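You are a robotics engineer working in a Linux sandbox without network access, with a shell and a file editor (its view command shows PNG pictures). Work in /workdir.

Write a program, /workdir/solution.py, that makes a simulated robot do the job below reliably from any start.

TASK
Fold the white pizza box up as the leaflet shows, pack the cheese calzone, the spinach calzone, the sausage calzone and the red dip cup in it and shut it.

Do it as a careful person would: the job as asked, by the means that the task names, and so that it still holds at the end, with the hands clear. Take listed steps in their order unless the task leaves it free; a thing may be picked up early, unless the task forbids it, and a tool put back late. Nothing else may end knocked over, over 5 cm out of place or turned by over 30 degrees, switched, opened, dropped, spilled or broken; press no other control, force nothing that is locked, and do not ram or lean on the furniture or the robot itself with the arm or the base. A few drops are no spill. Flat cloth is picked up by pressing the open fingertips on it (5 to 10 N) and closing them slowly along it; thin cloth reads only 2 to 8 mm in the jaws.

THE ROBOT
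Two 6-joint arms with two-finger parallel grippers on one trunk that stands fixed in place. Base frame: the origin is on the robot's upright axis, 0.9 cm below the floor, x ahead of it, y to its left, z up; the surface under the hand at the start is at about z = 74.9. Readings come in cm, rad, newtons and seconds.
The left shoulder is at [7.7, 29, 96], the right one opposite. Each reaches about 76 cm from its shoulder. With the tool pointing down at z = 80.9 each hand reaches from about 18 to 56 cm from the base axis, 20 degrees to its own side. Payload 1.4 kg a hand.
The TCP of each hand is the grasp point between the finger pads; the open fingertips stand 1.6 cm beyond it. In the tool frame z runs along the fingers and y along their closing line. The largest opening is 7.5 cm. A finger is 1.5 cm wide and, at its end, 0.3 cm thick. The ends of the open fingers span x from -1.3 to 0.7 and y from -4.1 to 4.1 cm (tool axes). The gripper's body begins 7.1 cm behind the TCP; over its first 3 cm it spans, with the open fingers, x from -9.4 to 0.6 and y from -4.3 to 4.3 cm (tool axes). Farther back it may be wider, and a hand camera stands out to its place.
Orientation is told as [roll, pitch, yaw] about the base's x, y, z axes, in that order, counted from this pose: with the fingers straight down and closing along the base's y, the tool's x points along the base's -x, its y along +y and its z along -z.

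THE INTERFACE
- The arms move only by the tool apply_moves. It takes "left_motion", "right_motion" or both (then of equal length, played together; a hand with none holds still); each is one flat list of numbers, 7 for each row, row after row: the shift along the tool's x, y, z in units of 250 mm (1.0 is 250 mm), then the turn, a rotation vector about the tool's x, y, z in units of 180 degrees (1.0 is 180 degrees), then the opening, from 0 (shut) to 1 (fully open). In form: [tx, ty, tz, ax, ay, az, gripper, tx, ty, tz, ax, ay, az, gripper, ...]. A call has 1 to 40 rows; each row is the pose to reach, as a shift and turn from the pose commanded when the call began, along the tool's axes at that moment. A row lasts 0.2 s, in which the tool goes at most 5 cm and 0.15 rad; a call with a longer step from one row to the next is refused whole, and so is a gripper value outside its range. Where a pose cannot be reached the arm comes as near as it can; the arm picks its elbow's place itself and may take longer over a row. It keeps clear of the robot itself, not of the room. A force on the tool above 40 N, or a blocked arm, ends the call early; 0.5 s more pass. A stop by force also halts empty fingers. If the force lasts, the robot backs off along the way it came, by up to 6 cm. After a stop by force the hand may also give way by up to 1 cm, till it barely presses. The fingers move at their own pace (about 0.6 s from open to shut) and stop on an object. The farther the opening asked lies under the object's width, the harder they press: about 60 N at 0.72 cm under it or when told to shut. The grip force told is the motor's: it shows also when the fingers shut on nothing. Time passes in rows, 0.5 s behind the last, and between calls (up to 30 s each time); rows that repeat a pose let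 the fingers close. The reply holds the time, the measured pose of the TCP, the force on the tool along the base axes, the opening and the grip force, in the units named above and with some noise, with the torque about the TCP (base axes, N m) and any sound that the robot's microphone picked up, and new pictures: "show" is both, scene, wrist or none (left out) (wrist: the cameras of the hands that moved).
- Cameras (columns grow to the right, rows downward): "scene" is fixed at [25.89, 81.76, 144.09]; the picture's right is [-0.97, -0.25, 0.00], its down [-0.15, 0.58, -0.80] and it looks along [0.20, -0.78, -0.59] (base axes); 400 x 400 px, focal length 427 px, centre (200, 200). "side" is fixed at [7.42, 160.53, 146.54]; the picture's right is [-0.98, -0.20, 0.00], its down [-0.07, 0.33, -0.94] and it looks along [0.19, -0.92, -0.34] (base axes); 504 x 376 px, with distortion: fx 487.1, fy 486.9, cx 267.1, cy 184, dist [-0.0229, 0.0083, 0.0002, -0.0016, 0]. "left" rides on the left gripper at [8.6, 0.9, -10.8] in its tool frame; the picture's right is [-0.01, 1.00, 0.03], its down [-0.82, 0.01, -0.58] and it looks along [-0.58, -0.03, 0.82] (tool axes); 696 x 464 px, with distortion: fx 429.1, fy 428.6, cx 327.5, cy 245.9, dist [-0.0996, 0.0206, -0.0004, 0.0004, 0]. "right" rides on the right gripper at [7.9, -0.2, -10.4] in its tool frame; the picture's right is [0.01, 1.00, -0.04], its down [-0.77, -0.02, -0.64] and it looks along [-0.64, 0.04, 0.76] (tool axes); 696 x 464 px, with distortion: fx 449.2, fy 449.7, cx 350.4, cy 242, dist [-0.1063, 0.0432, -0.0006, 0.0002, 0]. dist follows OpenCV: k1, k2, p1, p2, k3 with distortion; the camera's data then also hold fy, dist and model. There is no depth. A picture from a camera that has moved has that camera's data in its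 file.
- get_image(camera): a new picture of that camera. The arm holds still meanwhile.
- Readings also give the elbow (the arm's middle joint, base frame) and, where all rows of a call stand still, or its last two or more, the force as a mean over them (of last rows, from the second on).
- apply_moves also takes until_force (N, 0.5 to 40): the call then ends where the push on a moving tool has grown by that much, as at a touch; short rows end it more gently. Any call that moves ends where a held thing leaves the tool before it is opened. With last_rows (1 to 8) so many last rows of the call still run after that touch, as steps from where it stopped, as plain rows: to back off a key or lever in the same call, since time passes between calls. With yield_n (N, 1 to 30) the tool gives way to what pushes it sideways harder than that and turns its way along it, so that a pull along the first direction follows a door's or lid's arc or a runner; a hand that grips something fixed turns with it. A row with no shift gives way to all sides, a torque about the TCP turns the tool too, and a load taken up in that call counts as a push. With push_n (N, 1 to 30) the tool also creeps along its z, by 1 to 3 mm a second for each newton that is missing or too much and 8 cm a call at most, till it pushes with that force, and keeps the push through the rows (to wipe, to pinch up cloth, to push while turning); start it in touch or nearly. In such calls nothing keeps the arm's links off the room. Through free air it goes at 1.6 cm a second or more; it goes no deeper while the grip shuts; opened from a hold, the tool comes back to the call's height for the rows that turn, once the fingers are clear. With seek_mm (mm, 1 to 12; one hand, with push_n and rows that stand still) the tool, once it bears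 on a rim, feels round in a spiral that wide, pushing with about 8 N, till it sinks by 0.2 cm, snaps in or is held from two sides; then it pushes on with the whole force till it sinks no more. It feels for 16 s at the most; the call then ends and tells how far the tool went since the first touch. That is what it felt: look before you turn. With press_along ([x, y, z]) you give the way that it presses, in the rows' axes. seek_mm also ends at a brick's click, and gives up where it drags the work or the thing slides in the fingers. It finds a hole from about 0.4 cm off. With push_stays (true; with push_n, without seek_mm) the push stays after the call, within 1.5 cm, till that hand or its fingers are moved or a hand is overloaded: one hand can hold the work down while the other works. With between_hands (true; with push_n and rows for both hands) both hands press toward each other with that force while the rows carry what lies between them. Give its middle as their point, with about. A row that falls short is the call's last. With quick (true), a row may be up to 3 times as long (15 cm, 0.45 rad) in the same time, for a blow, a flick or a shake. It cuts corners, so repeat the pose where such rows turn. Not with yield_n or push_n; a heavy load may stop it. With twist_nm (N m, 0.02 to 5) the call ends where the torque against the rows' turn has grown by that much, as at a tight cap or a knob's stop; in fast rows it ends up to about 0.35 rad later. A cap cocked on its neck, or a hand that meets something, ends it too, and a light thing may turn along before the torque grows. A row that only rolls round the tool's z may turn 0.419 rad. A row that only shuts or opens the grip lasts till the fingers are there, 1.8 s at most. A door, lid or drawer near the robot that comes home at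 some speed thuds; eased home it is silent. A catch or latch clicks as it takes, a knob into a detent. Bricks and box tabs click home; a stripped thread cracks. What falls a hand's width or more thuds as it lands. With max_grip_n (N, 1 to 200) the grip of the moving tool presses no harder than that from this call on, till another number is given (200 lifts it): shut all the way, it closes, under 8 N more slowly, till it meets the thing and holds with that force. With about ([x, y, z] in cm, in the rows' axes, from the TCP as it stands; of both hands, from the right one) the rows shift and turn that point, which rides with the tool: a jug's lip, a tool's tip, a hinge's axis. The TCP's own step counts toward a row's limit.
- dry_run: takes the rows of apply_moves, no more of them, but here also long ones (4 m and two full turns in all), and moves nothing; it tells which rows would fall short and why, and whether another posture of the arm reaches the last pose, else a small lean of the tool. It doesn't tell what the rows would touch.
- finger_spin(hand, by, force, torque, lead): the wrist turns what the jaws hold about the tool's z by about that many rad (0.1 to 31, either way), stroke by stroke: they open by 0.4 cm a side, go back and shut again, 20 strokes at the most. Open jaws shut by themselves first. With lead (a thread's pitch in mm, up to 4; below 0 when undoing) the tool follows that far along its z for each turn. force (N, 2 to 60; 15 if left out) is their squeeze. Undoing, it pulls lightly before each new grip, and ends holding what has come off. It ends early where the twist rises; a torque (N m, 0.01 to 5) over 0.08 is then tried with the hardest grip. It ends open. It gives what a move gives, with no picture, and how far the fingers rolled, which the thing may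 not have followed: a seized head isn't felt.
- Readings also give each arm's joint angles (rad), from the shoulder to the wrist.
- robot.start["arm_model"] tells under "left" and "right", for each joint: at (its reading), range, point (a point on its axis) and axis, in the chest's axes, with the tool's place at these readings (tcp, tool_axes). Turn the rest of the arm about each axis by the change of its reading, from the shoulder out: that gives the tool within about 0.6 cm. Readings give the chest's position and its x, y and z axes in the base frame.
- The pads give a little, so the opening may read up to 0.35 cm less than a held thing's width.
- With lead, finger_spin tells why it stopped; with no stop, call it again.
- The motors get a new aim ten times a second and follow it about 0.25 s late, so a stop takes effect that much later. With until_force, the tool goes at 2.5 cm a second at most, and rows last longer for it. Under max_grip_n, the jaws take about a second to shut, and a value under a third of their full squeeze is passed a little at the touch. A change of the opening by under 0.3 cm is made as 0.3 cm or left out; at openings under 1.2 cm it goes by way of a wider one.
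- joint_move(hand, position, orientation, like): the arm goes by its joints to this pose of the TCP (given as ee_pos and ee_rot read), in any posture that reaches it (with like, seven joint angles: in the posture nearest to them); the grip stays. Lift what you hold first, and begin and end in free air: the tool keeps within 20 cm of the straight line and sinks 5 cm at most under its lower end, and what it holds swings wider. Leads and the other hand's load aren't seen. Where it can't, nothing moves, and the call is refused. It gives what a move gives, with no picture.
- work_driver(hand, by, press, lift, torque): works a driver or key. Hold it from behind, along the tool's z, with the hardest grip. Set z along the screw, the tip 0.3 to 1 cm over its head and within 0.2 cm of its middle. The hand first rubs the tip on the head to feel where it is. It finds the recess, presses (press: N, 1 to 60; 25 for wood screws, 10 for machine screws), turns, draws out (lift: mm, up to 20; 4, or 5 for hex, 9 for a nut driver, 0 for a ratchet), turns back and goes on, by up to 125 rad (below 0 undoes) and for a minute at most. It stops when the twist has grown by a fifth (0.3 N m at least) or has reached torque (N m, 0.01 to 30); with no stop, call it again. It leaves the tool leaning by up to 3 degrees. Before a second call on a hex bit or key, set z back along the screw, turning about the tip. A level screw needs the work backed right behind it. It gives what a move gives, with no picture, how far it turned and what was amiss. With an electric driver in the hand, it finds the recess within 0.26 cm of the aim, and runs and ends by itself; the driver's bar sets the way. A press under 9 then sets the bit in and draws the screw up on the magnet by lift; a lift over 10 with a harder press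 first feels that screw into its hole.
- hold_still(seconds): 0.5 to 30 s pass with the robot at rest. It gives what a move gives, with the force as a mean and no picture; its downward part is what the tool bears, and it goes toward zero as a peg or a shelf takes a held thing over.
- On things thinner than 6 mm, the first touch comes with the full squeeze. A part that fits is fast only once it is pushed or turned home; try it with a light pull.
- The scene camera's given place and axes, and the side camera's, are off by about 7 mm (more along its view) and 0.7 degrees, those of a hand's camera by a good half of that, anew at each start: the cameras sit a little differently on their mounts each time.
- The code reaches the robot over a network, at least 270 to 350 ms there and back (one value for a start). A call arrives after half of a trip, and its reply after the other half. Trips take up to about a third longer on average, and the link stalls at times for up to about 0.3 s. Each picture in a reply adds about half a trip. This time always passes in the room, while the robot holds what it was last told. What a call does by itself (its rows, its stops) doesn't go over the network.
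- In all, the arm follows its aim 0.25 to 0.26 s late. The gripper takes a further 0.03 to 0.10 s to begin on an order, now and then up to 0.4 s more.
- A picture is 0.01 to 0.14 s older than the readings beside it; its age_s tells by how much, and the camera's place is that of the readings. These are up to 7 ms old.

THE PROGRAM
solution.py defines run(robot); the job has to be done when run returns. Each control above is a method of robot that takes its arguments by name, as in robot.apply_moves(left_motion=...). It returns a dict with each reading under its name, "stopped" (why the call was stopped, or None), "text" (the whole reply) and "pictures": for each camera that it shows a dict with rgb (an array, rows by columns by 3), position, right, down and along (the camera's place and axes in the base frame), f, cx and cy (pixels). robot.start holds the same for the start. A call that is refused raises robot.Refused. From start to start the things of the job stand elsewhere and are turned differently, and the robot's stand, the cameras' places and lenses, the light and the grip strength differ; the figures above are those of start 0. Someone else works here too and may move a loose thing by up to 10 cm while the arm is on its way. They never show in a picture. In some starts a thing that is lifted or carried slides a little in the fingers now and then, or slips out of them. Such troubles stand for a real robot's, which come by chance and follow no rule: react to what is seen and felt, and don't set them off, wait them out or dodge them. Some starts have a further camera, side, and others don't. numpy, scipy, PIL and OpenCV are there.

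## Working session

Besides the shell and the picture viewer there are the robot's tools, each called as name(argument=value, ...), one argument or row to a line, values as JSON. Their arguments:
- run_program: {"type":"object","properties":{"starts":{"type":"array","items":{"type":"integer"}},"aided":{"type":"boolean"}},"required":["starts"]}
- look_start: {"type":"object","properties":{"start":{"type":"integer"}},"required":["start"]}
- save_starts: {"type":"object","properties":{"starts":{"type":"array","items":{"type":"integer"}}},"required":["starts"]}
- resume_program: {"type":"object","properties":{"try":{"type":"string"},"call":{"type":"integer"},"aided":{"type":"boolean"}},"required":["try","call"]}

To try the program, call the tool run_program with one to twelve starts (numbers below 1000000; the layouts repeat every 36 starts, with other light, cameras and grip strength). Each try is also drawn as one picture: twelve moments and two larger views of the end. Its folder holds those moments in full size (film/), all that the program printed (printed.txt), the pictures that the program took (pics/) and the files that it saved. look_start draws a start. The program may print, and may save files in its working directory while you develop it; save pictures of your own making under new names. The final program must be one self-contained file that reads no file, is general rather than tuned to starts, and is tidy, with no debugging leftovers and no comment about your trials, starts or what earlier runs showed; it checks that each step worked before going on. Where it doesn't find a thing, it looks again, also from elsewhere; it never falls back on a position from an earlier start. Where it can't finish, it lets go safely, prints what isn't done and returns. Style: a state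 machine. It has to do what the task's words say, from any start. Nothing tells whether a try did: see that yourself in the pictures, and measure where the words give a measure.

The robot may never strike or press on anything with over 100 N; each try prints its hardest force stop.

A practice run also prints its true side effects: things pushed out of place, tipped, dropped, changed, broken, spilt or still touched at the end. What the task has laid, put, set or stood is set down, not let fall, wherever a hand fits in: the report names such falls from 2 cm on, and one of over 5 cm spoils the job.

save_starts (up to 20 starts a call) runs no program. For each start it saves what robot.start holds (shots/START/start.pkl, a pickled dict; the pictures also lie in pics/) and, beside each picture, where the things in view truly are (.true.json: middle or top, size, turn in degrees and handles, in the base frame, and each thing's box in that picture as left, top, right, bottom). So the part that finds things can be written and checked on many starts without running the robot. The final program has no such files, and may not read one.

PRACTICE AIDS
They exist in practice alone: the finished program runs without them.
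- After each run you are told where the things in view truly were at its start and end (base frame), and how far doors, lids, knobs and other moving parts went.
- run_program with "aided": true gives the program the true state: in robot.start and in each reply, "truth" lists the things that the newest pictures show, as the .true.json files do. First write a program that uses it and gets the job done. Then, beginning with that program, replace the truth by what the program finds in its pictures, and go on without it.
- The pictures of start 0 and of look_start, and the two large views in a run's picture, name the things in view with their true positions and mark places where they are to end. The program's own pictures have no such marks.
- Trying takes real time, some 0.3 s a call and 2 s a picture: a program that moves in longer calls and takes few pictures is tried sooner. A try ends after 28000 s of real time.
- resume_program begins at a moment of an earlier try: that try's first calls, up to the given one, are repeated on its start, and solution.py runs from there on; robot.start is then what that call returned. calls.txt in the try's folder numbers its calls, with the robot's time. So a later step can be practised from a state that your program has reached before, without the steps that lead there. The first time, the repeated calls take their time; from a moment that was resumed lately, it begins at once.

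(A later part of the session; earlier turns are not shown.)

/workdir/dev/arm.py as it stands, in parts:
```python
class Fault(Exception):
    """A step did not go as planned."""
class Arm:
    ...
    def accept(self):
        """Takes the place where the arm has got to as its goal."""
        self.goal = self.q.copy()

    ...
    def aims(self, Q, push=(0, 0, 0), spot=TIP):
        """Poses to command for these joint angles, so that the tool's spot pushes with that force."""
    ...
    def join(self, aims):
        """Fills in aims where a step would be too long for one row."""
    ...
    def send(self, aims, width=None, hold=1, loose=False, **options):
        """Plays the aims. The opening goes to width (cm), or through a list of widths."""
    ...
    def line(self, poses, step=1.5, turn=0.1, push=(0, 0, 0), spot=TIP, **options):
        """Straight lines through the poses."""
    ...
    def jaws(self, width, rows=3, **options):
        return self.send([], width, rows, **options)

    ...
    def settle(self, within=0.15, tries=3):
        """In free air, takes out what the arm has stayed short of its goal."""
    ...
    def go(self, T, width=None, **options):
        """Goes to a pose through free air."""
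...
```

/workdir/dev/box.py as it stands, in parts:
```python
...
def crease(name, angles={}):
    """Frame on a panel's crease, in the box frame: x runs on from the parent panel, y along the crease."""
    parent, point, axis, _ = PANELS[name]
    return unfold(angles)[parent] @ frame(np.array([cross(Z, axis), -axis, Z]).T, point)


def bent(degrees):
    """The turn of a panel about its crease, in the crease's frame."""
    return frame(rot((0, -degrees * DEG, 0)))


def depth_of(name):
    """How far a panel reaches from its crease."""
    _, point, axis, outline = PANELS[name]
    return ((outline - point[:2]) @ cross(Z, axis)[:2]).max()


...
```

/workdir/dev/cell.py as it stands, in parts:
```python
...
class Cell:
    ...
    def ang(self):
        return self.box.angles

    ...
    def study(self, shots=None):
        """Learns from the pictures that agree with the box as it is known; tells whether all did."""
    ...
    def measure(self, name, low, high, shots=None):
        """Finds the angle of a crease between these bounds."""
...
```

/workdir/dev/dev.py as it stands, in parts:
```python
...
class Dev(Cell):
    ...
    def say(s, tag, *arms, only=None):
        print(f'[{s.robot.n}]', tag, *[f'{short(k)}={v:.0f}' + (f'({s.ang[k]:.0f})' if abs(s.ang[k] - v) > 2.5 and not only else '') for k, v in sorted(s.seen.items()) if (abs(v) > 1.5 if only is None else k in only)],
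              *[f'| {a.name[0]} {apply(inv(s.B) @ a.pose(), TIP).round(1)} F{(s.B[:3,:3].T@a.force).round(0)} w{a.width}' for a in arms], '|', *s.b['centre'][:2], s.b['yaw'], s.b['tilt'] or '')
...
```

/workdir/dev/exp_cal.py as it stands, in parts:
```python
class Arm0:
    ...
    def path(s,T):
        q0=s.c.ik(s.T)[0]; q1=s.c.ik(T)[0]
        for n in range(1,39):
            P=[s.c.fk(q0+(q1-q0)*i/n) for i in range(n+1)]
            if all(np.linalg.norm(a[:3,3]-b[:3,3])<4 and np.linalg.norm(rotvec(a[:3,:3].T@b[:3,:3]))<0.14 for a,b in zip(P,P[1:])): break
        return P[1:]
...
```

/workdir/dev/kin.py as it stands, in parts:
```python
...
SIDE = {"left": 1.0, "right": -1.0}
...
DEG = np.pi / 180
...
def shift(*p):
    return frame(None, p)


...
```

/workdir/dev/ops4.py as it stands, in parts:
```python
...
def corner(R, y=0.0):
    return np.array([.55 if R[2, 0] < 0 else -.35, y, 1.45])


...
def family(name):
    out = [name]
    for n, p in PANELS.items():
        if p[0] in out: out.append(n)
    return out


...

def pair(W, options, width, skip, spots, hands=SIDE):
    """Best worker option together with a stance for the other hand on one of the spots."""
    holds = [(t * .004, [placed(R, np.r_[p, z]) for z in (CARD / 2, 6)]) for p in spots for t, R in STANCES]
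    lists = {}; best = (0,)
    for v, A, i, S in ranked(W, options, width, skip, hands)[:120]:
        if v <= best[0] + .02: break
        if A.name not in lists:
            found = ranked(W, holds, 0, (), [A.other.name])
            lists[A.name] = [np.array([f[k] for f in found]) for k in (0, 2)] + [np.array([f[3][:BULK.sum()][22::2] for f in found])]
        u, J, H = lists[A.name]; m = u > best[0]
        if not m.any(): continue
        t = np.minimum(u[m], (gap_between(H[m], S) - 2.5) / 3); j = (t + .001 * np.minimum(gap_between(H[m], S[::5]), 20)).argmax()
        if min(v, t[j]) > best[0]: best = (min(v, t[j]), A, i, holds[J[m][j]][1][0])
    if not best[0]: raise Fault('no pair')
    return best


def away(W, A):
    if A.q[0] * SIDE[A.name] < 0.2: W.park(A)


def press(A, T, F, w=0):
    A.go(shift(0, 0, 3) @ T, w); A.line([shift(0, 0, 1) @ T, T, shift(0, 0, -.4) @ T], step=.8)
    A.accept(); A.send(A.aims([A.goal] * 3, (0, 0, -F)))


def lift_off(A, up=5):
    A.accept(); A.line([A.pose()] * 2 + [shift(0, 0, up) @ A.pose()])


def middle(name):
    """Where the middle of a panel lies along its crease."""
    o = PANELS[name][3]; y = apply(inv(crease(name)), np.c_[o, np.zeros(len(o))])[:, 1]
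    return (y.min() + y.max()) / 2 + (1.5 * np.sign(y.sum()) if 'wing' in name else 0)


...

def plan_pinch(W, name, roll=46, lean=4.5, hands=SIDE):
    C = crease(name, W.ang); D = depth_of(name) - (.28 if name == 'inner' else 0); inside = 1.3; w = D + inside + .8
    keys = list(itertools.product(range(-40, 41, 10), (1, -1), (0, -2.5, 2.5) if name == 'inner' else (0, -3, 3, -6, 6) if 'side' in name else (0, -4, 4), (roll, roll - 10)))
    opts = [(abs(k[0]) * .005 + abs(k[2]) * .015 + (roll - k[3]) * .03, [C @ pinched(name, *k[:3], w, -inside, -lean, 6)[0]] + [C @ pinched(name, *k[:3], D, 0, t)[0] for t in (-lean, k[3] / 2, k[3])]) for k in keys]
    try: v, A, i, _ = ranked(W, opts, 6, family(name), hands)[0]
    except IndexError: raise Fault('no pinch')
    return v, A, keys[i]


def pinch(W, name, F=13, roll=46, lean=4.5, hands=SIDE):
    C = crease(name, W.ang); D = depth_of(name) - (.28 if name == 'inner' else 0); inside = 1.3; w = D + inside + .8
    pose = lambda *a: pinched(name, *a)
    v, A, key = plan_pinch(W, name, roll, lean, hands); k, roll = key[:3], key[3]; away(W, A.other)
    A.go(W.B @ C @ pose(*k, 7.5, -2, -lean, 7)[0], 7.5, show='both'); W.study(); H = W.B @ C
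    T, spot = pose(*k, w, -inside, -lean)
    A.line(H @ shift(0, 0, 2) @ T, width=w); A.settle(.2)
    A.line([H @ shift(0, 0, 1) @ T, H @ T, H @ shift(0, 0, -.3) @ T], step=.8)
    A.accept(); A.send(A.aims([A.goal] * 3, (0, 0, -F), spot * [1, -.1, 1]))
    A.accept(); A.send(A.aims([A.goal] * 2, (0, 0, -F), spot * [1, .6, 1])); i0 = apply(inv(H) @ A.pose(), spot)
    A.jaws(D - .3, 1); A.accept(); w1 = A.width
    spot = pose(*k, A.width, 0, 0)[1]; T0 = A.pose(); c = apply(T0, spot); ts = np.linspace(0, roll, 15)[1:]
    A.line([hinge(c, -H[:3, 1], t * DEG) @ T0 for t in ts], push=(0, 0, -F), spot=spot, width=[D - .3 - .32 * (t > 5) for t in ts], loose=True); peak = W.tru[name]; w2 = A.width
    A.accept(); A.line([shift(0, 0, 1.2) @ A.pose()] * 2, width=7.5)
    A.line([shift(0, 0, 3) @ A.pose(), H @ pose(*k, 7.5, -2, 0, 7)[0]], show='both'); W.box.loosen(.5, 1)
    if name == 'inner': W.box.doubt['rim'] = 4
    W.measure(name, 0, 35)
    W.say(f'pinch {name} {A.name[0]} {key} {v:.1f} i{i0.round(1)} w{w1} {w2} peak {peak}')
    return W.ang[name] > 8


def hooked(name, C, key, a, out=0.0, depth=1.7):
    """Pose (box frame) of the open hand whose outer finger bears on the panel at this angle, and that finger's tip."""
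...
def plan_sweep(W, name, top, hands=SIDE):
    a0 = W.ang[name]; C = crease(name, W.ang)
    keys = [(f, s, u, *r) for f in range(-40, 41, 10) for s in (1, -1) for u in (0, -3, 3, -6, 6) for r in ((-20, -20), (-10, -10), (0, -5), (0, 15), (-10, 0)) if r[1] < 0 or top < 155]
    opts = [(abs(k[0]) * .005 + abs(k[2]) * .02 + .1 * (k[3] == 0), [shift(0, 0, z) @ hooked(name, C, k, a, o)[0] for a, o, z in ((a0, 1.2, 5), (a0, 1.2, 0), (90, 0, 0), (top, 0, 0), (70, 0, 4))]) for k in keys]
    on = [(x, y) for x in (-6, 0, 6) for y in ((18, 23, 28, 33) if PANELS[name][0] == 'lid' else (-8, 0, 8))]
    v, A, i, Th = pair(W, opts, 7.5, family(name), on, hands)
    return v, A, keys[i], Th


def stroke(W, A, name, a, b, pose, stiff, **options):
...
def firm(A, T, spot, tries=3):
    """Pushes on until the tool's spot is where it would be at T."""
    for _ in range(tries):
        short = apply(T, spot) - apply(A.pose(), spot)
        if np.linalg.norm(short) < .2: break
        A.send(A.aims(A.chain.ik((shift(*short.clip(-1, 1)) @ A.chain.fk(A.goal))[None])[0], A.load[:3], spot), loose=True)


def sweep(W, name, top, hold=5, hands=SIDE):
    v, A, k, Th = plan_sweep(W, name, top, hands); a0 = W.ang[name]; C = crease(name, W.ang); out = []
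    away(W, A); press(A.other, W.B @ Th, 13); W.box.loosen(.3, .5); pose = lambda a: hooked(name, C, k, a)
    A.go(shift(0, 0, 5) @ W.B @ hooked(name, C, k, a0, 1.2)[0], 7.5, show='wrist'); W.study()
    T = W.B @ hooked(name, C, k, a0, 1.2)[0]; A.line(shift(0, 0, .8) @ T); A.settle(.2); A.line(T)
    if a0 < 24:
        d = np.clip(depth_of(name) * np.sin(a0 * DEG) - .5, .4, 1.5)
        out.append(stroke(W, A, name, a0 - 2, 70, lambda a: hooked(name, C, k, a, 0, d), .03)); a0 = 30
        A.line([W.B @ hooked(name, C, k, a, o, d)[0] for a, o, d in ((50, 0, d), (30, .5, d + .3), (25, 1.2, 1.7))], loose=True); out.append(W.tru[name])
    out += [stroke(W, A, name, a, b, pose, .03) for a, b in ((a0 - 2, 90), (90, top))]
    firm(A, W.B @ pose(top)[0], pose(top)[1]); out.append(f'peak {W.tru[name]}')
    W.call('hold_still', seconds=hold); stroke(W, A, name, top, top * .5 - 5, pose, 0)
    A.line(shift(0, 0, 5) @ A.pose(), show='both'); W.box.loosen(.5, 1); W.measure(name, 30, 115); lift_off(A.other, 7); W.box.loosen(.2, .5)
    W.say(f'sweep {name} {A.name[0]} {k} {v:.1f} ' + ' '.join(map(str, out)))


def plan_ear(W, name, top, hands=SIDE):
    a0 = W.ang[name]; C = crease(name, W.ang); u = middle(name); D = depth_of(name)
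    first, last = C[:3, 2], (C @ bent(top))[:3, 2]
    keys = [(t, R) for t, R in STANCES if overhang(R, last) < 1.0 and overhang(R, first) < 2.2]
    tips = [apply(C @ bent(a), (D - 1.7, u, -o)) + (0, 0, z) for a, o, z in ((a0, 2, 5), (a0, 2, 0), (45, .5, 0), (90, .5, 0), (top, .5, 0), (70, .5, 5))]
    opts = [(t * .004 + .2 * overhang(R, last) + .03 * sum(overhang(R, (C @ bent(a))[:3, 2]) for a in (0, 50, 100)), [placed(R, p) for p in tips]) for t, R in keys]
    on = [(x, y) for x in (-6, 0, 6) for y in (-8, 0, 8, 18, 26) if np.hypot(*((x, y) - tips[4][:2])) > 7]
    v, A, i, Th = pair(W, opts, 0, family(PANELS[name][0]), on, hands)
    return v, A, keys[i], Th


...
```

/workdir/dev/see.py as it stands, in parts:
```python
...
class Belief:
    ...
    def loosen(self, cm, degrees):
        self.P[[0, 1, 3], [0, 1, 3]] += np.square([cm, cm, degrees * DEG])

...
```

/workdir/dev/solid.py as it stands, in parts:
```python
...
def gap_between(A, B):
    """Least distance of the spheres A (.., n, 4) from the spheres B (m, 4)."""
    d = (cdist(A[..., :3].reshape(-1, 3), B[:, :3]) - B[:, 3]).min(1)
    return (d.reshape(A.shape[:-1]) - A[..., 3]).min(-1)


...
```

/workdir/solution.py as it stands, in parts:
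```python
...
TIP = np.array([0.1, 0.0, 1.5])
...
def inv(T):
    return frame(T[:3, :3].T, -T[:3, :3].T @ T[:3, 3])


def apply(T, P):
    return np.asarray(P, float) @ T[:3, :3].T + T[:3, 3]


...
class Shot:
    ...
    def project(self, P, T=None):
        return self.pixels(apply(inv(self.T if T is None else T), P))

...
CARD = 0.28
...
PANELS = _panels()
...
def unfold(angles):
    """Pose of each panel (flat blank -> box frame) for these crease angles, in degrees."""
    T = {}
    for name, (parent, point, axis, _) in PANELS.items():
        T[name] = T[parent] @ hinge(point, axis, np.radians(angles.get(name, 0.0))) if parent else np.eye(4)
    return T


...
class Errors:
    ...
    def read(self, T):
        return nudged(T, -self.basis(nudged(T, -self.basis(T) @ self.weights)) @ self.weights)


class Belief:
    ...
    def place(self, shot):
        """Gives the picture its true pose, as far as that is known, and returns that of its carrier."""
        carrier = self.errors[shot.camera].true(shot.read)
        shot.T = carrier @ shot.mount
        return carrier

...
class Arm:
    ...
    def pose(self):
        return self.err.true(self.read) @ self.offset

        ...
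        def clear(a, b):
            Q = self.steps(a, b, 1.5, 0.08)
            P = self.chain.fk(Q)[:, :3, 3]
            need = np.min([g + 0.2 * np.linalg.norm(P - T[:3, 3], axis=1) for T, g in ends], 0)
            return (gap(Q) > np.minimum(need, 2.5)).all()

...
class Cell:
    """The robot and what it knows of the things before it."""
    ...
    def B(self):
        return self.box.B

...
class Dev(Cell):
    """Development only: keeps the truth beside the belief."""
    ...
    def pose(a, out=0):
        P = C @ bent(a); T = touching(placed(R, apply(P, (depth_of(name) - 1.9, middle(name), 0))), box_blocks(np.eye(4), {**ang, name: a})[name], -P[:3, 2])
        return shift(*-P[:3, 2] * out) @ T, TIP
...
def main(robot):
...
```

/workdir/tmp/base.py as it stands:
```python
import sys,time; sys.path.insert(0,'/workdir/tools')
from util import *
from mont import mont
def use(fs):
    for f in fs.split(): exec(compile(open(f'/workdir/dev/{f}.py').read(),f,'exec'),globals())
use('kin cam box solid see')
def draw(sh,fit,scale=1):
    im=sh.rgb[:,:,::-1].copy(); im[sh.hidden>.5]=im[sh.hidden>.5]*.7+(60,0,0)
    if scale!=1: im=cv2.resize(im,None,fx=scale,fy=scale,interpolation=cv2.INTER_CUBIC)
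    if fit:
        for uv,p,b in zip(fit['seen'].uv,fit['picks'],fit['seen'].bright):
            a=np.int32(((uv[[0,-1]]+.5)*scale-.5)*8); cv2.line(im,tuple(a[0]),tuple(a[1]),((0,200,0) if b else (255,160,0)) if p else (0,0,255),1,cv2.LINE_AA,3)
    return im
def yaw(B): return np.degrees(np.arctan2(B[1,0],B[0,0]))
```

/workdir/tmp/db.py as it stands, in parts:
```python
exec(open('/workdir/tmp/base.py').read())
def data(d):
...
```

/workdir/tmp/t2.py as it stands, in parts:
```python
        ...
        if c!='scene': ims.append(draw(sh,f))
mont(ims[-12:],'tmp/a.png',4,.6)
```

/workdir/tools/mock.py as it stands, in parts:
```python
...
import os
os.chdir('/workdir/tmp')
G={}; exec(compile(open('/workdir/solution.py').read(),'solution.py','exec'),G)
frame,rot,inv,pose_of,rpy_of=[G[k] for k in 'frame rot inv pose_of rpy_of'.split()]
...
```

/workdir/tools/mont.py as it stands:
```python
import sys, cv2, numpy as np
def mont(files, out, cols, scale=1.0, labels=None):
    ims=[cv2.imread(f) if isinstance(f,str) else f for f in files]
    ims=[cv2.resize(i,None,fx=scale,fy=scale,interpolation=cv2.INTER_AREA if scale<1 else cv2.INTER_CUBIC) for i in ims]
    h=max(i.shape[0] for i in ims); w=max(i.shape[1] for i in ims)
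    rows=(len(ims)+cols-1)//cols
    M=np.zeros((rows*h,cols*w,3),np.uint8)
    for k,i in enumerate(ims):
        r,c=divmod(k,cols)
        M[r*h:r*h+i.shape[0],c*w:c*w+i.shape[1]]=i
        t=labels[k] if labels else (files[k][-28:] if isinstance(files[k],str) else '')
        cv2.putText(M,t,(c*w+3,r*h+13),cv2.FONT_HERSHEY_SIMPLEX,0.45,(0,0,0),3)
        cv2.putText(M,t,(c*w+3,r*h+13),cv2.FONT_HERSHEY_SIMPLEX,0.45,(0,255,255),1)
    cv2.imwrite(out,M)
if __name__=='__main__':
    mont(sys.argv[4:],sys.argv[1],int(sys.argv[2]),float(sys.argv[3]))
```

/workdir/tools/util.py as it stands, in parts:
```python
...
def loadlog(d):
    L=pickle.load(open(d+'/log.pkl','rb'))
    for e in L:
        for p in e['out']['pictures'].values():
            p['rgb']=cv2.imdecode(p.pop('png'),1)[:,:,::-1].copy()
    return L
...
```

run_program(
  starts=[18],
  aided=true,
)

```text
start 18: the program ran to its end; ended at 262 s after 97 calls; force stops 1, the hardest at 51 N; side effects: calzone box lid is still touched; picture: runs/032_start18/film.png
truly, at the start (base frame, cm): white pizza box middle [39.9, 17.2, 74.6], turned 179.0 degrees; cheese calzone middle [41.4, 52.7, 75.5], turned -9.0 degrees; white pizza box inside top [39.9, 17.0, 74.7], turned 179.0 degrees; spinach calzone middle [53.3, 48.8, 75.5], turned 56.0 degrees; sausage calzone middle [35.0, -42.9, 75.5], turned 136.0 degrees; red dip cup middle [29.2, -29.8, 75.7], turned 164.0 degrees; white pizza box right front ear middle [27.4, 30.8, 74.6], turned to -0.0 degrees (shut 90.0, open 0.0); white pizza box right side middle [27.1, 17.5, 74.6], turned to 0.0 degrees (shut 90.0, open 0.0); white pizza box front wall middle [40.2, 30.5, 74.6], turned to -0.0 degrees (shut 90.0, open 0.0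); white pizza box wall top middle [40.3, 33.5, 74.6], turned to -0.0 degrees (shut 90.0, open 0.0); white pizza box inner wall middle [40.4, 36.4, 74.6], turned to 0.0 degrees (shut 90.0, open 0.0); white pizza box lid flap middle [39.0, -21.3, 74.6], turned to 0.0 degrees (shut 90.0, open 0.0); white pizza box right back ear middle [26.8, 4.3, 74.6], turned to 0.0 degrees (shut 90.0, open 0.0); white pizza box left front ear middle [53.0, 30.1, 74.6], turned to -0.0 degrees (shut 90.0, open 0.0); white pizza box back wall middle [39.6, 3.9, 74.6], turned to -0.0 degrees (shut 90.0, open 0.0); white pizza box left side middle [52.7, 16.9, 74.6], turned to 0.0 degrees (shut 90.0, open 0.0)
truly, at the end (base frame, cm): white pizza box middle [41.5, 17.5, 74.6], turned 174.0 degrees; cheese calzone middle [41.4, 52.7, 75.5], turned -9.0 degrees; white pizza box inside top [41.5, 17.4, 74.7], turned 174.0 degrees; spinach calzone middle [53.3, 48.8, 75.5], turned 56.0 degrees; sausage calzone middle [35.0, -42.9, 75.5], turned 136.0 degrees; red dip cup middle [29.2, -29.8, 75.7], turned 164.0 degrees; white pizza box right front ear middle [30.3, 32.0, 75.3], turned to 0.0 degrees (shut 90.0, open 0.0); white pizza box left lid wing middle [50.6, -10.0, 74.6], turned to 0.1 degrees (shut 90.0, open 0.0); white pizza box left back ear middle [52.9, 3.0, 74.6], turned to 0.2 degrees (shut 90.0, open 0.0); white pizza box back wall middle [40.2, 4.3, 74.6], turned to -0.0 degrees (shut 90.0, open 0.0); white pizza box lid middle [38.9, -8.5, 74.6], turned to 0.0 degrees (shut 90.0, open 0.0); white pizza box inner wall middle [43.5, 36.7, 74.6], turned to 0.0 degrees (shut 90.0, open 0.0); white pizza box wall top middle [43.2, 33.8, 74.6], turned to 0.0 degrees (shut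 90.0, open 0.0); white pizza box front wall middle [42.9, 30.8, 74.6], turned to 0.0 degrees (shut 90.0, open 0.0); white pizza box right lid wing middle [27.1, -7.6, 74.6], turned to 0.0 degrees (shut 90.0, open 0.0); white pizza box lid flap middle [37.6, -20.8, 74.6], turned to 0.0 degrees (shut 90.0, open 0.0)
truly, parts that move: white pizza box right front ear turns from 90 (shut) to 0 (open) degrees: -0 at the start, -0 to -0 on the way, 0 at the end; white pizza box right side turns from 90 (shut) to 0 (open) degrees: 0 at the start, 0 to 40.3 on the way, 16.8 at the end; white pizza box front wall turns from 90 (shut) to 0 (open) degrees: -0 at the start, -0 to 0.1 on the way, 0 at the end; white pizza box wall top turns from 90 (shut) to 0 (open) degrees: -0 at the start, -0 to -0 on the way, 0 at the end; white pizza box inner wall turns from 90 (shut) to 0 (open) degrees: 0 at the start, 0 to 0 on the way, 0 at the end; white pizza box lid flap turns from 90 (shut) to 0 (open) degrees: 0 at the start, 0 to 0 on the way, 0 at the end; white pizza box right back ear turns from 90 (shut) to 0 (open) degrees: 0 at the start, 0 to 0 on the way, 0 at the end; white pizza box left front ear turns from 90 (shut) to 0 (open) degrees: -0 at the start, -0 to 0.1 on the way, 0.1 at the end
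[21] pinch side+ l (0, -1, 0, 36) 0.5 i[-1.1  0.1  0.5] w5.08 4.53 peak 5.2 side+=5 | 39.7 17.2 179.0 
[30] pinch side+ l (0, -1, 0, 36) 0.5 i[-0.9 -0.1  0.4] w5.13 4.69 peak 6.5 side+=6 | 39.2 17.3 178.0 
[43] pinch side+ l (0, -1, 0, 36) 0.5 i[-1.3  0.3  0.4] w5.27 4.78 peak 40.3 side+=15 | 39.0 17.2 178.0 
[61] sweep side+ l (10, 1, -3, 0, -5) 0.8 70:16[-0.2 -0.1] 12.1 90:32[ 2.7 -0.7] 145:17[-0.6 -0.4] peak 16.9 side+=17 | 41.0 17.0 173.0 
[72] pinch side- l (0, 1, 0, 46) 0.5 i[-2.   0.2  0.5] w5.04 4.67 peak 0.0 side+=17(20) | 40.6 17.4 174.0 
[92] sweep side- l (0, -1, 0, 0, -5) 0.9 70:-0[-1.2 -1.1] -0.0 90:-0[-1.5 -1. ] 145:-0[-2.5 -2. ] peak -0.0 side+=17(21) | 41.5 17.5 174.0 
dump 92
  File "solution.py", line 1239, in main
    ear(W, name, 148)
  File "solution.py", line 1208, in ear
    A.go(W.B @ shift(*C[:3, 1] * np.sign(C[2, 1]) * 5) @ T, 0, show='wrist'); W.study(); A.line(W.B @ T, step=1); A.settle(.2)
  File "solution.py", line 811, in go
    return self.send(self.aims(Q), width, **options)
  File "solution.py", line 767, in send
    raise Fault(f"{self.name} arm: " + (reply["stopped"] or reply["text"].split("out of reach")[1][:150]))
<run_path>.Fault: left arm: stopped in row 10 (left hand): the force on the tool passed its limit at 51 N (the readings are from after the stop); the commanded pose is now the measured one
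calls 97 cpu 7.5
```

```bash
cd /workdir && cat > tmp/rp.py <<'E'
"""Replays a run's own program against its log; hook(W,e) is called after each call."""
import sys,os; sys.path.insert(0,'/workdir/tools')
exec(open('/workdir/tmp/base.py').read())
def replay(run,hook,upto=9999,quiet=True):
    d=sorted(glob.glob(f'/workdir/runs/{run}*'))[0]; L=loadlog(d); G=globals()
    exec(compile(open(d+'/solution.py').read(),'solution.py','exec'),G); os.chdir('/workdir/tmp')
    class Stop(BaseException): pass
    class R:
        start=L[0]['out']; n=0; k=0
        class Refused(Exception): pass
        def __getattr__(s,name):
            def f(**kw):
                s.k+=1; s.n+=1
                if s.k>=len(L) or s.n>upto: raise Stop
                return L[s.k]['out']
            return f
    r=R(); c0=Cell.call
    def call(W,*a,**k):
        o=c0(W,*a,**k); G['W']=W; hook(W,L[r.k]); return o
    Cell.call=call
    if quiet: Dev.say=Dev.dump=lambda *a,**k:None
    try: main(r)
    except (Stop,Fault) as e: pass
    os.chdir('/workdir')
def wire(W,sh,scale=1,ang=None):
    im=cv2.resize(sh.rgb[:,:,::-1],None,fx=scale,fy=scale,interpolation=cv2.INTER_CUBIC); W.box.place(sh); px=lambda P:np.int32(((sh.project(P)+.5)*scale-.5)*8)
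    for n,T in unfold(ang or W.ang).items():
        o=PANELS[n][3]; o=np.c_[o,np.full(len(o),CARD/2)]
        for a,b in zip(o,np.roll(o,1,0)):
            u=px(apply(W.B@T,np.linspace(a,b,20))); u=u[(np.abs(u)<9000*scale).all(1)]
            if len(u)>1: cv2.polylines(im,[u],0,(0,160,0),1,cv2.LINE_AA,3)
    for A in W.arms.values():
        for u in px(apply(A.pose(),[(.7,s*(A.width/2+.1),1.35) for s in(1,-1)])): cv2.circle(im,tuple(u),12,(0,0,255),-1,cv2.LINE_AA,3)
    return im
E
cat > tmp/f.py <<'E'
exec(open('/workdir/tmp/rp.py').read())
d,a,b=sys.argv[1],int(sys.argv[2]),int(sys.argv[3]); names=sys.argv[4:] or ['side+']; shots=[]; ims=[]; lab=[]
def hook(W,e):
    for n,sh in shots: ims.append(wire(W,sh)); lab.append(str(n))
    shots.clear()
    if W.robot.n<a: return
    shots.extend((W.robot.n,s) for s in W.fresh)
    for h,A in W.arms.items():
        if h+'_motion' in e['kw']:
            T=inv(W.B)@A.pose(); m=e['kw'][h+'_motion']; o=e['out']
            print(W.robot.n,h[0],len(m)//7,apply(T,TIP).round(1),'z',T[:2,2].round(2),'F',(W.B[:3,:3].T@A.force).round(0),'w',round(m[-1]*7.5,1),A.width,'g',round(A.squeeze),*[W.tru.get(n) for n in names],'|',*W.b['centre'][:2],W.b['tilt'] or '',(o['stopped'] or '')[:60])
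replay(d,hook,b)
if ims: mont(ims[-9:],'tmp/a.png',3,.7,lab[-9:])
E
python3 tmp/f.py 032 10 61
```

```text
10 r 23 [ 0.5 19.8 11.8] z [0. 0.] F [-4. -3. -0.] w 7.5 7.5 g 0 0.0 | 39.9 17.2  
11 r 17 [10.2 61.4 21.2] z [-0.14  0.07] F [-3.  2.  2.] w 7.5 7.5 g 0 0.0 | 39.9 17.2  
12 l 21 [11.8 -0.6  6.8] z [-0.08  0.  ] F [-1. -1.  2.] w 7.5 7.5 g 0 0.0 | 39.9 17.2  
13 l 5 [12.5 -0.5  1.9] z [-0.08 -0.  ] F [-1. -1.  2.] w 7.4 7.5 g 0 0.0 | 39.9 17.2  
14 l 6 [12.7 -0.5  0.3] z [-0.08 -0.  ] F [-1.  0. 12.] w 7.4 7.5 g 0 0.0 | 39.9 17.2  
15 l 4 [12.8 -0.4  0.2] z [-0.07 -0.  ] F [-3.  0. 14.] w 7.4 7.47 g 0 0.0 | 39.9 17.2  
16 l 3 [12.9 -0.4  0.2] z [-0.07  0.  ] F [-3.  1. 15.] w 7.4 7.47 g 0 0.0 | 39.9 17.2  
17 l 1 [13.5 -0.5  0.1] z [-0.05  0.  ] F [-0.  2. 17.] w 5.0 5.08 g 6 -0.0 | 39.7 17.2  
18 l 18 [12.8 -0.9  1.1] z [ 0.51 -0.03] F [-4.  2.  2.] w 4.7 4.55 g 0 5.2 | 39.7 17.2  stopped in row 17 (left hand): the held thing left the tool;
19 l 1 [12.9 -1.   1. ] z [ 0.52 -0.02] F [ 3. -1. 10.] w 4.7 4.53 g 0 5.2 | 39.7 17.2  
20 l 3 [13.4 -0.7  2.4] z [ 0.54 -0.01] F [-3.  2. -2.] w 7.5 7.5 g 0 5.4 | 39.7 17.2  
21 l 10 [12.1 -0.4  6.7] z [-0.01  0.  ] F [-3.  1. -1.] w 7.5 7.5 g 0 5.4 | 39.7 17.2  
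22 l 2 [12.2 -0.5  6.4] z [-0.08 -0.  ] F [-3.  1. -2.] w 7.5 7.5 g 0 5.4 | 39.7 17.2  
23 l 5 [12.6 -0.4  1.7] z [-0.09  0.  ] F [-1. -2.  3.] w 7.4 7.5 g 0 5.4 | 39.7 17.2  
24 l 6 [12.8 -0.6  0.2] z [-0.09 -0.01] F [ 1. -0. 16.] w 7.4 7.5 g 0 5.4 | 39.7 17.2  
25 l 4 [13.  -0.5  0.1] z [-0.08 -0.01] F [-3.  1. 20.] w 7.4 7.47 g 0 5.4 | 39.7 17.2  
26 l 3 [13.1 -0.5  0.1] z [-0.08 -0.01] F [-2.  0. 21.] w 7.4 7.47 g 0 5.4 | 39.7 17.2  
27 l 1 [13.9 -0.6 -0. ] z [-0.06 -0.01] F [ 0.  2. 20.] w 5.0 5.13 g 3 4.4 | 39.3 17.2  
28 l 18 [13.1 -1.1  0.9] z [ 0.51 -0.03] F [ 2. -0.  9.] w 4.7 4.69 g 0 6.5 | 39.2 17.3  
29 l 3 [13.8 -1.   2.3] z [ 0.54 -0.02] F [-2.  1. -2.] w 7.5 7.5 g 0 6.5 | 39.2 17.3  
30 l 10 [12.1 -0.6  6.8] z [-0.01  0.  ] F [-4.  2. -1.] w 7.5 7.5 g 0 6.5 | 39.2 17.3  
31 l 2 [12.2 -0.6  6.4] z [-0.08 -0.01] F [-4.  1. -0.] w 7.5 7.5 g 0 6.5 | 39.2 17.3  
32 l 5 [12.7 -0.7  1.6] z [-0.09 -0.  ] F [-0. -2.  3.] w 7.4 7.5 g 0 6.5 | 39.2 17.3  
33 l 2 [12.8 -0.5  1.6] z [-0.09  0.  ] F [ 1. -3.  1.] w 7.4 7.5 g 0 6.5 | 39.2 17.3  
34 l 2 [12.5 -0.4  1.8] z [-0.08  0.  ] F [ 2. -2.  2.] w 7.4 7.5 g 0 6.5 | 39.2 17.3  
35 l 2 [12.6 -0.3  1.8] z [-0.08  0.  ] F [ 1. -2.  1.] w 7.4 7.5 g 0 6.5 | 39.2 17.3  
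36 l 6 [12.5 -0.2  0.1] z [-0.08 -0.  ] F [-1. -1. 14.] w 7.4 7.47 g 0 6.5 | 39.2 17.3  
37 l 4 [12.6 -0.1  0.1] z [-0.08  0.  ] F [-1. -0. 16.] w 7.4 7.45 g 0 6.5 | 39.2 17.3  
38 l 3 [12.7 -0.1  0.1] z [-0.07  0.  ] F [-2. -0. 18.] w 7.4 7.45 g 0 6.5 | 39.2 17.3  
39 l 1 [13.4 -0.2 -0.1] z [-0.04  0.  ] F [ 1.  1. 19.] w 5.0 5.27 g 15 6.7 | 38.9 17.2  
40 l 18 [12.9 -0.6  1. ] z [ 0.42 -0.03] F [-2.  1.  4.] w 4.7 4.78 g 6 33.7 | 39.0 17.2  stopped in row 15 (left hand): the held thing left the tool;
41 l 3 [12.7 -0.8  1. ] z [ 0.53 -0.03] F [ 5. -1.  7.] w 4.7 4.78 g 6 40.3 | 39.0 17.2  
42 l 3 [13.1 -0.6  2.6] z [ 0.55 -0.02] F [-0.  1. -2.] w 7.5 7.47 g 0 15.2 | 39.0 17.2  
43 l 10 [11.9 -0.2  7.1] z [0. 0.] F [-5.  2. -0.] w 7.5 7.47 g 0 15.2 | 39.0 17.2  
44 l 20 [ 12.1 -27.   21. ] z [-0.13 -0.08] F [-1.  0. -4.] w 7.5 7.47 g 0 15.2 | 39.0 17.2  
45 r 24 [-1.4  8.8  2.1] z [-0.01 -0.48] F [6. 5. 2.] w 0.0 0.0 g 37 15.2 | 39.0 17.2  
46 r 7 [-1.2  8.6  0.4] z [ 0.02 -0.49] F [1. 2. 9.] w 0.0 0.0 g 36 15.2 | 39.0 17.3  
47 r 4 [-1.2  8.9  0. ] z [ 0.05 -0.51] F [ 3.  0. 19.] w 0.0 0.0 g 37 15.2 | 39.0 17.3  
48 l 12 [13.2 -2.4  5.3] z [-0.01  0.17] F [ 1. -2.  2.] w 7.5 7.47 g 0 15.2 | 39.0 17.3  
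49 l 4 [12.8 -2.3  1.1] z [-0.01  0.18] F [-0.  2.  3.] w 7.5 7.47 g 0 15.2 | 39.0 17.3  
50 l 2 [12.8 -2.6  1.1] z [-0.01  0.17] F [4. 1. 1.] w 7.5 7.47 g 0 15.2 | 39.0 17.3  
51 l 2 [13.  -2.6  0.6] z [0.   0.17] F [ 3. -1. 13.] w 7.5 7.45 g 0 15.2 | 39.0 17.3  
52 l 11 [ 8.2 -3.   4.4] z [-0.05  0.16] F [-1.  1. -2.] w 7.5 7.47 g 0 16.1 | 39.2 17.3  
53 l 6 [12.3 -3.   0.6] z [-0.    0.17] F [ 1. -3. 15.] w 7.5 7.45 g 0 12.1 | 39.2 17.3  
54 l 11 [ 9.2 -3.4  2.9] z [0.01 0.14] F [10. -0.  0.] w 7.5 7.5 g 1 31.6 | 40.3 17.1  
55 l 10 [ 3.  -3.6  2.4] z [-0.12  0.13] F [4. 0. 2.] w 7.5 7.47 g 0 16.9 | 41.0 17.0  
56 l 2 [ 3.2 -2.2  3. ] z [-0.13  0.14] F [-4. -1. -2.] w 7.5 7.47 g 0 16.9 | 41.0 17.0  
57 l 2 [ 3.7 -2.7  2.7] z [-0.12  0.14] F [-4.  2. -2.] w 7.5 7.47 g 0 16.9 | 41.0 17.0  
59 l 14 [ 8.2 -2.7  3.5] z [-0.06  0.18] F [-3. -0. -2.] w 7.5 7.47 g 0 16.9 | 41.0 17.0  
60 l 5 [ 8.1 -2.7  8.3] z [-0.07  0.18] F [-1.  1. -2.] w 7.5 7.47 g 0 16.9 | 41.0 17.0  
61 r 9 [-2.3  9.6  6.4] z [ 0.09 -0.51] F [ 1.  1. -2.] w 0.0 0.0 g 37 16.9 | 41.0 17.0  
```

View /workdir/tmp/a.png

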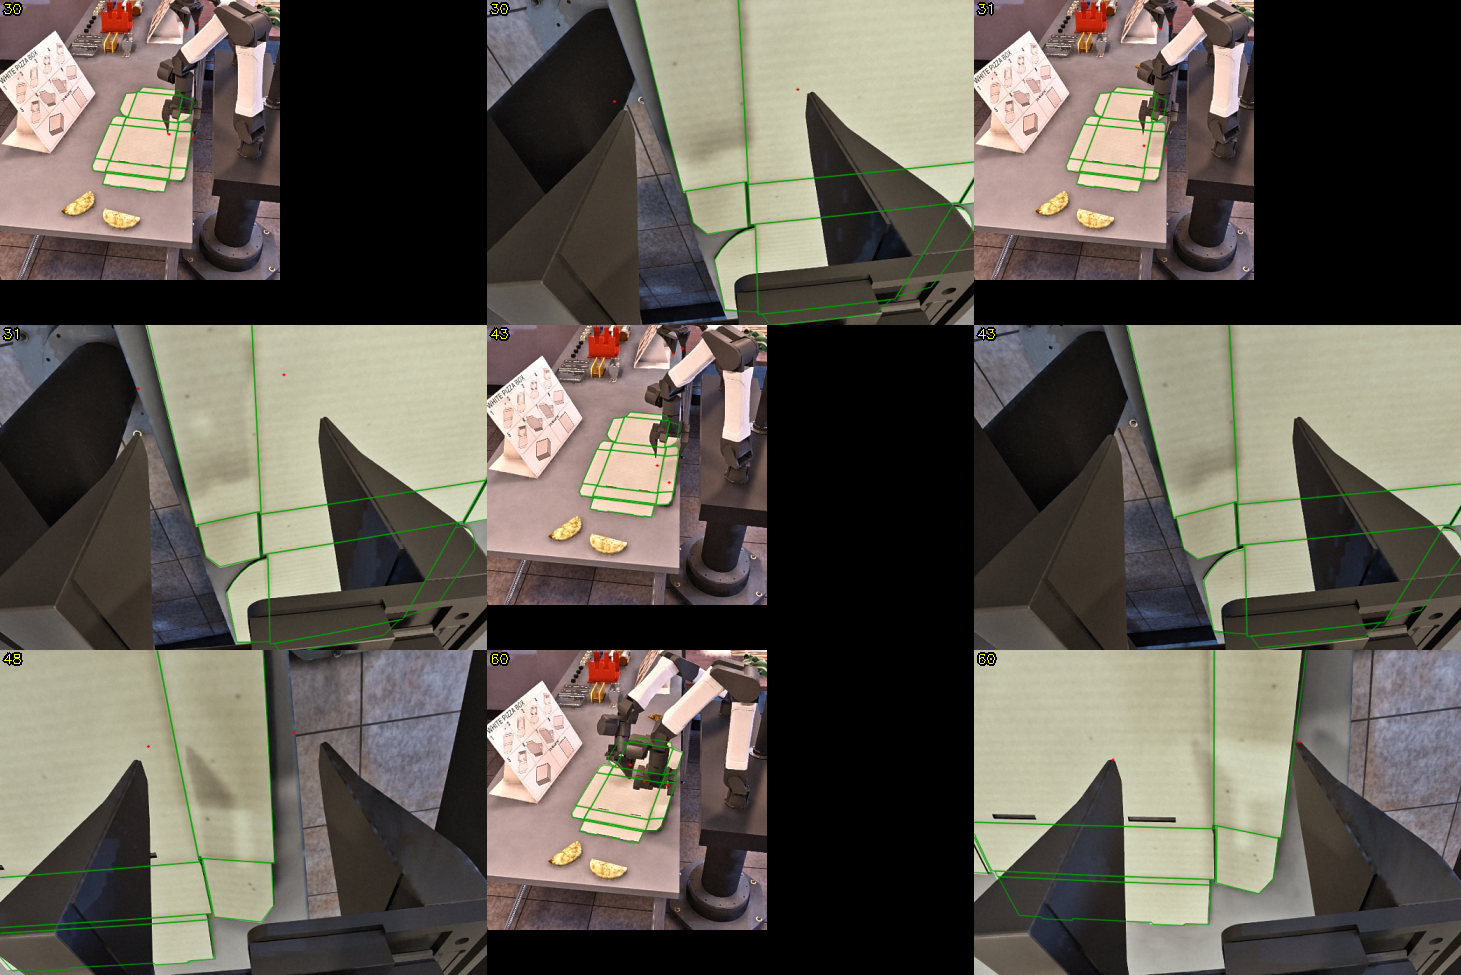

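```bash
cd /workdir && python3 - <<'E'
s=open('/workdir/dev/ops4.py').read()
def sub(a,b,new):
    global s
    i=s.index(a); j=s.index(b) if b else len(s); s=s[:i]+new+s[j:]
s=s.replace("[.55 if R[2, 0] < 0 else -.35, y, 1.45]","[.6 if R[2, 0] < 0 else -.6, y, 1.55]")
s=s.replace("lean=4.5","lean=2.3").replace("inside = 1.3; w = D + inside + .8","w = 7.5; inside = w + .1 - D - .55")
s=s.replace("    A.accept(); A.send(A.aims([A.goal] * 2, (0, 0, -F), spot * [1, .6, 1])); i0","    i0")
s=s.replace("H @ shift(0, 0, -.3) @ T], step=.8)","H @ shift(0, 0, -.25) @ T], step=.8)")
s=s.replace("A.jaws(D - .3, 1); A.accept(); w1 = A.width","A.jaws(D - .3, 1); A.accept(); w1 = f'{A.width} g{A.squeeze:.0f} o{apply(inv(H) @ A.pose(), TIP)[0] + A.width / 2 - D:.1f}'")
s=s.replace("def pair(W, options, width, skip, spots, hands=SIDE):","def pair(W, options, width, skip, spots, hands=SIDE, cost=lambda i, P: 0):")
s=s.replace("t = np.minimum(u[m], (gap_between(H[m], S) - 2.5) / 3);","t = np.minimum(np.minimum(v, u[m]), (gap_between(H[m], S) - 2.5) / 3) - cost(i, np.array([holds[j][1][0][:3, 3] for j in J[m]]));")
s=s.replace("((-20, -20), (-10, -10), (0, -5), (0, 15), (-10, 0))","((-20, -20), (-10, -10), (-3, -5), (-3, 15), (-10, 0))").replace(".1 * (k[3] == 0)",".1 * (k[3] > -5)")
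s=s.replace("(18, 23, 28, 33) if PANELS[name][0] == 'lid' else (-8, 0, 8))]","(18, 22, 26, 30, 34) if PANELS[name][0] == 'lid' else (-8, -4, 0, 4, 8))]")
s=s.replace("pair(W, opts, 7.5, family(name), on, hands)","pair(W, opts, 7.5, family(name), on, hands, lambda i, P: .04 * np.abs(apply(inv(C), P)[:, 1] - middle(name) - keys[i][2]))")
sub("def sweep(","def plan_ear(",'''def sweep(W, name, top, hold=5, hands=SIDE):
    v, A, k, Th = plan_sweep(W, name, top, hands); C = crease(name, W.ang); out = []; D = depth_of(name)
    away(W, A); press(A.other, W.B @ Th, 13); W.box.loosen(.3, .5)
    A.go(shift(0, 0, 6) @ W.B @ hooked(name, C, k, W.ang[name], 1.2)[0], 7.5, show='wrist'); W.study()
    for _ in range(3):
        a0 = W.ang[name]; d = np.clip(D * np.sin(a0 * DEG) - .5, .4, 1.7); end = top if d > 1.3 else 80; pose = lambda a: hooked(name, C, k, a, 0, d)
        T = W.B @ hooked(name, C, k, a0, 1, d + .3)[0]; A.line([shift(0, 0, 4) @ T, shift(0, 0, .8) @ T]); A.settle(.2); A.line(T)
        A.line(W.B @ hooked(name, C, k, a0, 0, d + .3)[0], step=.4, push=-3 * (W.B @ C)[:3, 0], spot=pose(0)[1]); out.append(f'in{(apply(inv(W.B @ C) @ A.pose(), pose(0)[1]) - apply(bent(a0), (D, 0, 0)))[::2].round(1)}')
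        out.append(stroke(W, A, name, a0, 80, pose, .03))
        if end > 80:
            out.append(stroke(W, A, name, 80, top, pose, .03)); firm(A, W.B @ pose(top)[0], pose(top)[1]); out.append(f'peak {W.tru[name]}'); W.call('hold_still', seconds=hold)
        stroke(W, A, name, end, end * .57 - 20, pose, 0)
        A.line(shift(0, 0, 4) @ A.pose(), show='both'); W.box.loosen(.5, 1); out.append(f'rest {W.measure(name, 5, 115):.0f};')
        if W.ang[name] > top * .45: break
    lift_off(A.other, 7); W.box.loosen(.2, .5)
    W.say(f'sweep {name} {A.name[0]} {k} {Th[:2, 3].round()} {v:.1f} ' + ' '.join(map(str, out)))
    if W.ang[name] < top * .42: raise Fault('sweep')


''')
open('/workdir/dev/ops4.py','w').write(s)
E
./mk kin cam box solid see arm cell dev ops4 e10; python3 tools/mock.py 18 | cut -c1-100
```

```text
[18] pinch side+ l (0, -1, 0, 36) 0.5 i[-1.7 -0.  -0.1] w5.0200000000000005 g10 o-0.7 4.7 peak 0.0 |
[47] sweep side+ r (-40, 1, 0, -10, -10) [-6.  0.] 0.8 in[-0.2 -1.7] 80:0[-0.  0.] 145:0[ 0. -0.] pe
[56] pinch side- l (0, 1, 0, 36) 0.5 i[-1.8 -0.1 -0.1] w5.0200000000000005 g10 o-0.8 4.7 peak 0.0 | 
[86] sweep side- l (-20, -1, 6, -3, -5) [ 1. -4.] 0.6 in[-0.  -1.7] 80:0[0. 0.] 145:0[0. 0.] peak 0.
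dump 86
[98] ear front ear+ l 0 0.9 90:-0[0. 0.]/0 148:-0[0. 0.]/0 peak -0.0/0.0 | 39.9 17.2 179.0 
[110] ear front ear- l 0 0.9 90:-0[ 0. -0.]/0 148:-0[ 0. -0.]/0 peak -0.0/0.0 | 39.9 17.2 179.0 
[122] ear back ear+ l 0 0.9 90:0[0. 0.]/0 148:0[0. 0.]/0 peak 0.0/0.0 | 39.9 17.2 179.0 
[134] ear back ear- r 30 0.8 90:0[-0. -0.]/0 148:0[ 0. -0.]/0 peak 0.0/0.0 | 39.9 17.2 179.0 
dump 134
calls 134 cpu 6.3
```

run_program(
  starts=[18],
  aided=true,
)

```text
start 18: the program ran to its end; ended at 57 s after 18 calls; force stops 1, the hardest at 40 N; side effects: calzone box is still touched; picture: runs/033_start18/film.png
truly, at the start (base frame, cm): white pizza box middle [39.9, 17.2, 74.6], turned 179.0 degrees; cheese calzone middle [41.4, 52.7, 75.5], turned -9.0 degrees; white pizza box inside top [39.9, 17.0, 74.7], turned 179.0 degrees; spinach calzone middle [53.3, 48.8, 75.5], turned 56.0 degrees; sausage calzone middle [35.0, -42.9, 75.5], turned 136.0 degrees; red dip cup middle [29.2, -29.8, 75.7], turned 164.0 degrees; white pizza box right front ear middle [27.4, 30.8, 74.6], turned to -0.0 degrees (shut 90.0, open 0.0); white pizza box right side middle [27.1, 17.5, 74.6], turned to 0.0 degrees (shut 90.0, open 0.0); white pizza box front wall middle [40.2, 30.5, 74.6], turned to -0.0 degrees (shut 90.0, open 0.0); white pizza box wall top middle [40.3, 33.5, 74.6], turned to -0.0 degrees (shut 90.0, open 0.0); white pizza box inner wall middle [40.4, 36.4, 74.6], turned to 0.0 degrees (shut 90.0, open 0.0); white pizza box lid flap middle [39.0, -21.3, 74.6], turned to 0.0 degrees (shut 90.0, open 0.0); white pizza box right back ear middle [26.8, 4.3, 74.6], turned to 0.0 degrees (shut 90.0, open 0.0); white pizza box left front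 ear middle [53.0, 30.1, 74.6], turned to -0.0 degrees (shut 90.0, open 0.0); white pizza box back wall middle [39.6, 3.9, 74.6], turned to -0.0 degrees (shut 90.0, open 0.0); white pizza box left side middle [52.7, 16.9, 74.6], turned to 0.0 degrees (shut 90.0, open 0.0)
truly, at the end (base frame, cm): white pizza box middle [41.0, 17.1, 74.6], turned 177.0 degrees; cheese calzone middle [41.4, 52.7, 75.5], turned -9.0 degrees; white pizza box inside top [41.0, 16.9, 74.7], turned 177.0 degrees; spinach calzone middle [53.3, 48.8, 75.5], turned 56.0 degrees; sausage calzone middle [35.0, -42.9, 75.5], turned 136.0 degrees; red dip cup middle [29.2, -29.8, 75.7], turned 164.0 degrees; white pizza box right side middle [28.2, 17.7, 74.6], turned to 1.3 degrees (shut 90.0, open 0.0); white pizza box right front ear middle [28.8, 30.9, 74.6], turned to 0.1 degrees (shut 90.0, open 0.0); white pizza box right back ear middle [27.6, 4.4, 74.7], turned to 0.5 degrees (shut 90.0, open 0.0); white pizza box front wall middle [41.6, 30.4, 74.6], turned to 0.2 degrees (shut 90.0, open 0.0); white pizza box back wall middle [40.4, 3.8, 74.6], turned to 0.0 degrees (shut 90.0, open 0.0); white pizza box wall top middle [41.7, 33.4, 74.6], turned to -0.0 degrees (shut 90.0, open 0.0); white pizza box inner wall middle [41.9, 36.3, 74.6], turned to -0.0 degrees (shut 90.0, open 0.0); white pizza box left side middle [53.8, 16.5, 74.6], turned to 0.1 degrees (shut 90.0, open 0.0); white pizza box right lid wing middle [27.9, -8.8, 74.6], turned to 0.0 degrees (shut 90.0, open 0.0); white pizza box left front ear middle [54.4, 29.7, 74.6], turned to 0.1 degrees (shut 90.0, open 0.0)
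truly, parts that move: white pizza box right front ear turns from 90 (shut) to 0 (open) degrees: -0 at the start, -0 to 0.1 on the way, 0.1 at the end; white pizza box right side turns from 90 (shut) to 0 (open) degrees: 0 at the start, 0 to 1.3 on the way, 1.3 at the end; white pizza box front wall turns from 90 (shut) to 0 (open) degrees: -0 at the start, -0 to 0.2 on the way, 0.2 at the end; white pizza box wall top turns from 90 (shut) to 0 (open) degrees: -0 at the start, -0 to -0 on the way, -0 at the end; white pizza box inner wall turns from 90 (shut) to 0 (open) degrees: 0 at the start, 0 to 0 on the way, -0 at the end; white pizza box lid flap turns from 90 (shut) to 0 (open) degrees: 0 at the start, 0 to 0 on the way, 0 at the end; white pizza box right back ear turns from 90 (shut) to 0 (open) degrees: 0 at the start, 0 to 0.5 on the way, 0.5 at the end; white pizza box left front ear turns from 90 (shut) to 0 (open) degrees: -0 at the start, -0 to 0.1 on the way, 0.1 at the end
  File "solution.py", line 1238, in main
    if pinch(W, name): break
  File "solution.py", line 1127, in pinch
    A.jaws(D - .3, 1); A.accept(); w1 = f'{A.width} g{A.squeeze:.0f} o{apply(inv(H) @ A.pose(), TIP)[0] + A.width / 2 - D:.1f}'
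  File "solution.py", line 785, in jaws
    return self.send([], width, rows, **options)
  File "solution.py", line 767, in send
    raise Fault(f"{self.name} arm: " + (reply["stopped"] or reply["text"].split("out of reach")[1][:150]))
<run_path>.Fault: left arm: stopped in row 1 (left hand): the force on the tool passed its limit at 40 N (the readings are from after the stop); the commanded pose is now the measured one
calls 18 cpu 3.2
```

```bash
cd /workdir && python3 tmp/f.py 033 12 61
```

```text
12 l 21 [11.7 -0.7  7.1] z [-0.04  0.01] F [ 1. -1.  3.] w 7.5 7.5 g 0 0.0 | 39.9 17.2  
13 l 5 [12.1 -0.8  2.2] z [-0.04  0.  ] F [-1. -3.  2.] w 7.5 7.5 g 0 0.0 | 39.9 17.2  
14 l 2 [12.3 -0.5  2.1] z [-0.04  0.  ] F [-0. -1.  3.] w 7.5 7.5 g 0 0.0 | 39.9 17.2  
15 l 2 [12.3 -0.7  1.9] z [-0.04  0.  ] F [-1.  1.  2.] w 7.5 7.5 g 0 0.0 | 39.9 17.2  
16 l 6 [12.4 -0.8  0.2] z [-0.03 -0.  ] F [ 2.  1. 10.] w 7.5 7.47 g 0 0.0 | 39.9 17.2  
17 l 4 [12.5 -0.8  0.1] z [-0.03 -0.  ] F [ 2.  2. 16.] w 7.5 7.47 g 0 0.0 | 39.9 17.2  
18 l 1 [12.3 -0.9  0.3] z [-0.04 -0.01] F [ 0. -0.  0.] w 5.0 5.96 g 0 1.3 | 41.0 17.1  stopped in row 1 (left hand): the force on the tool passed i
```

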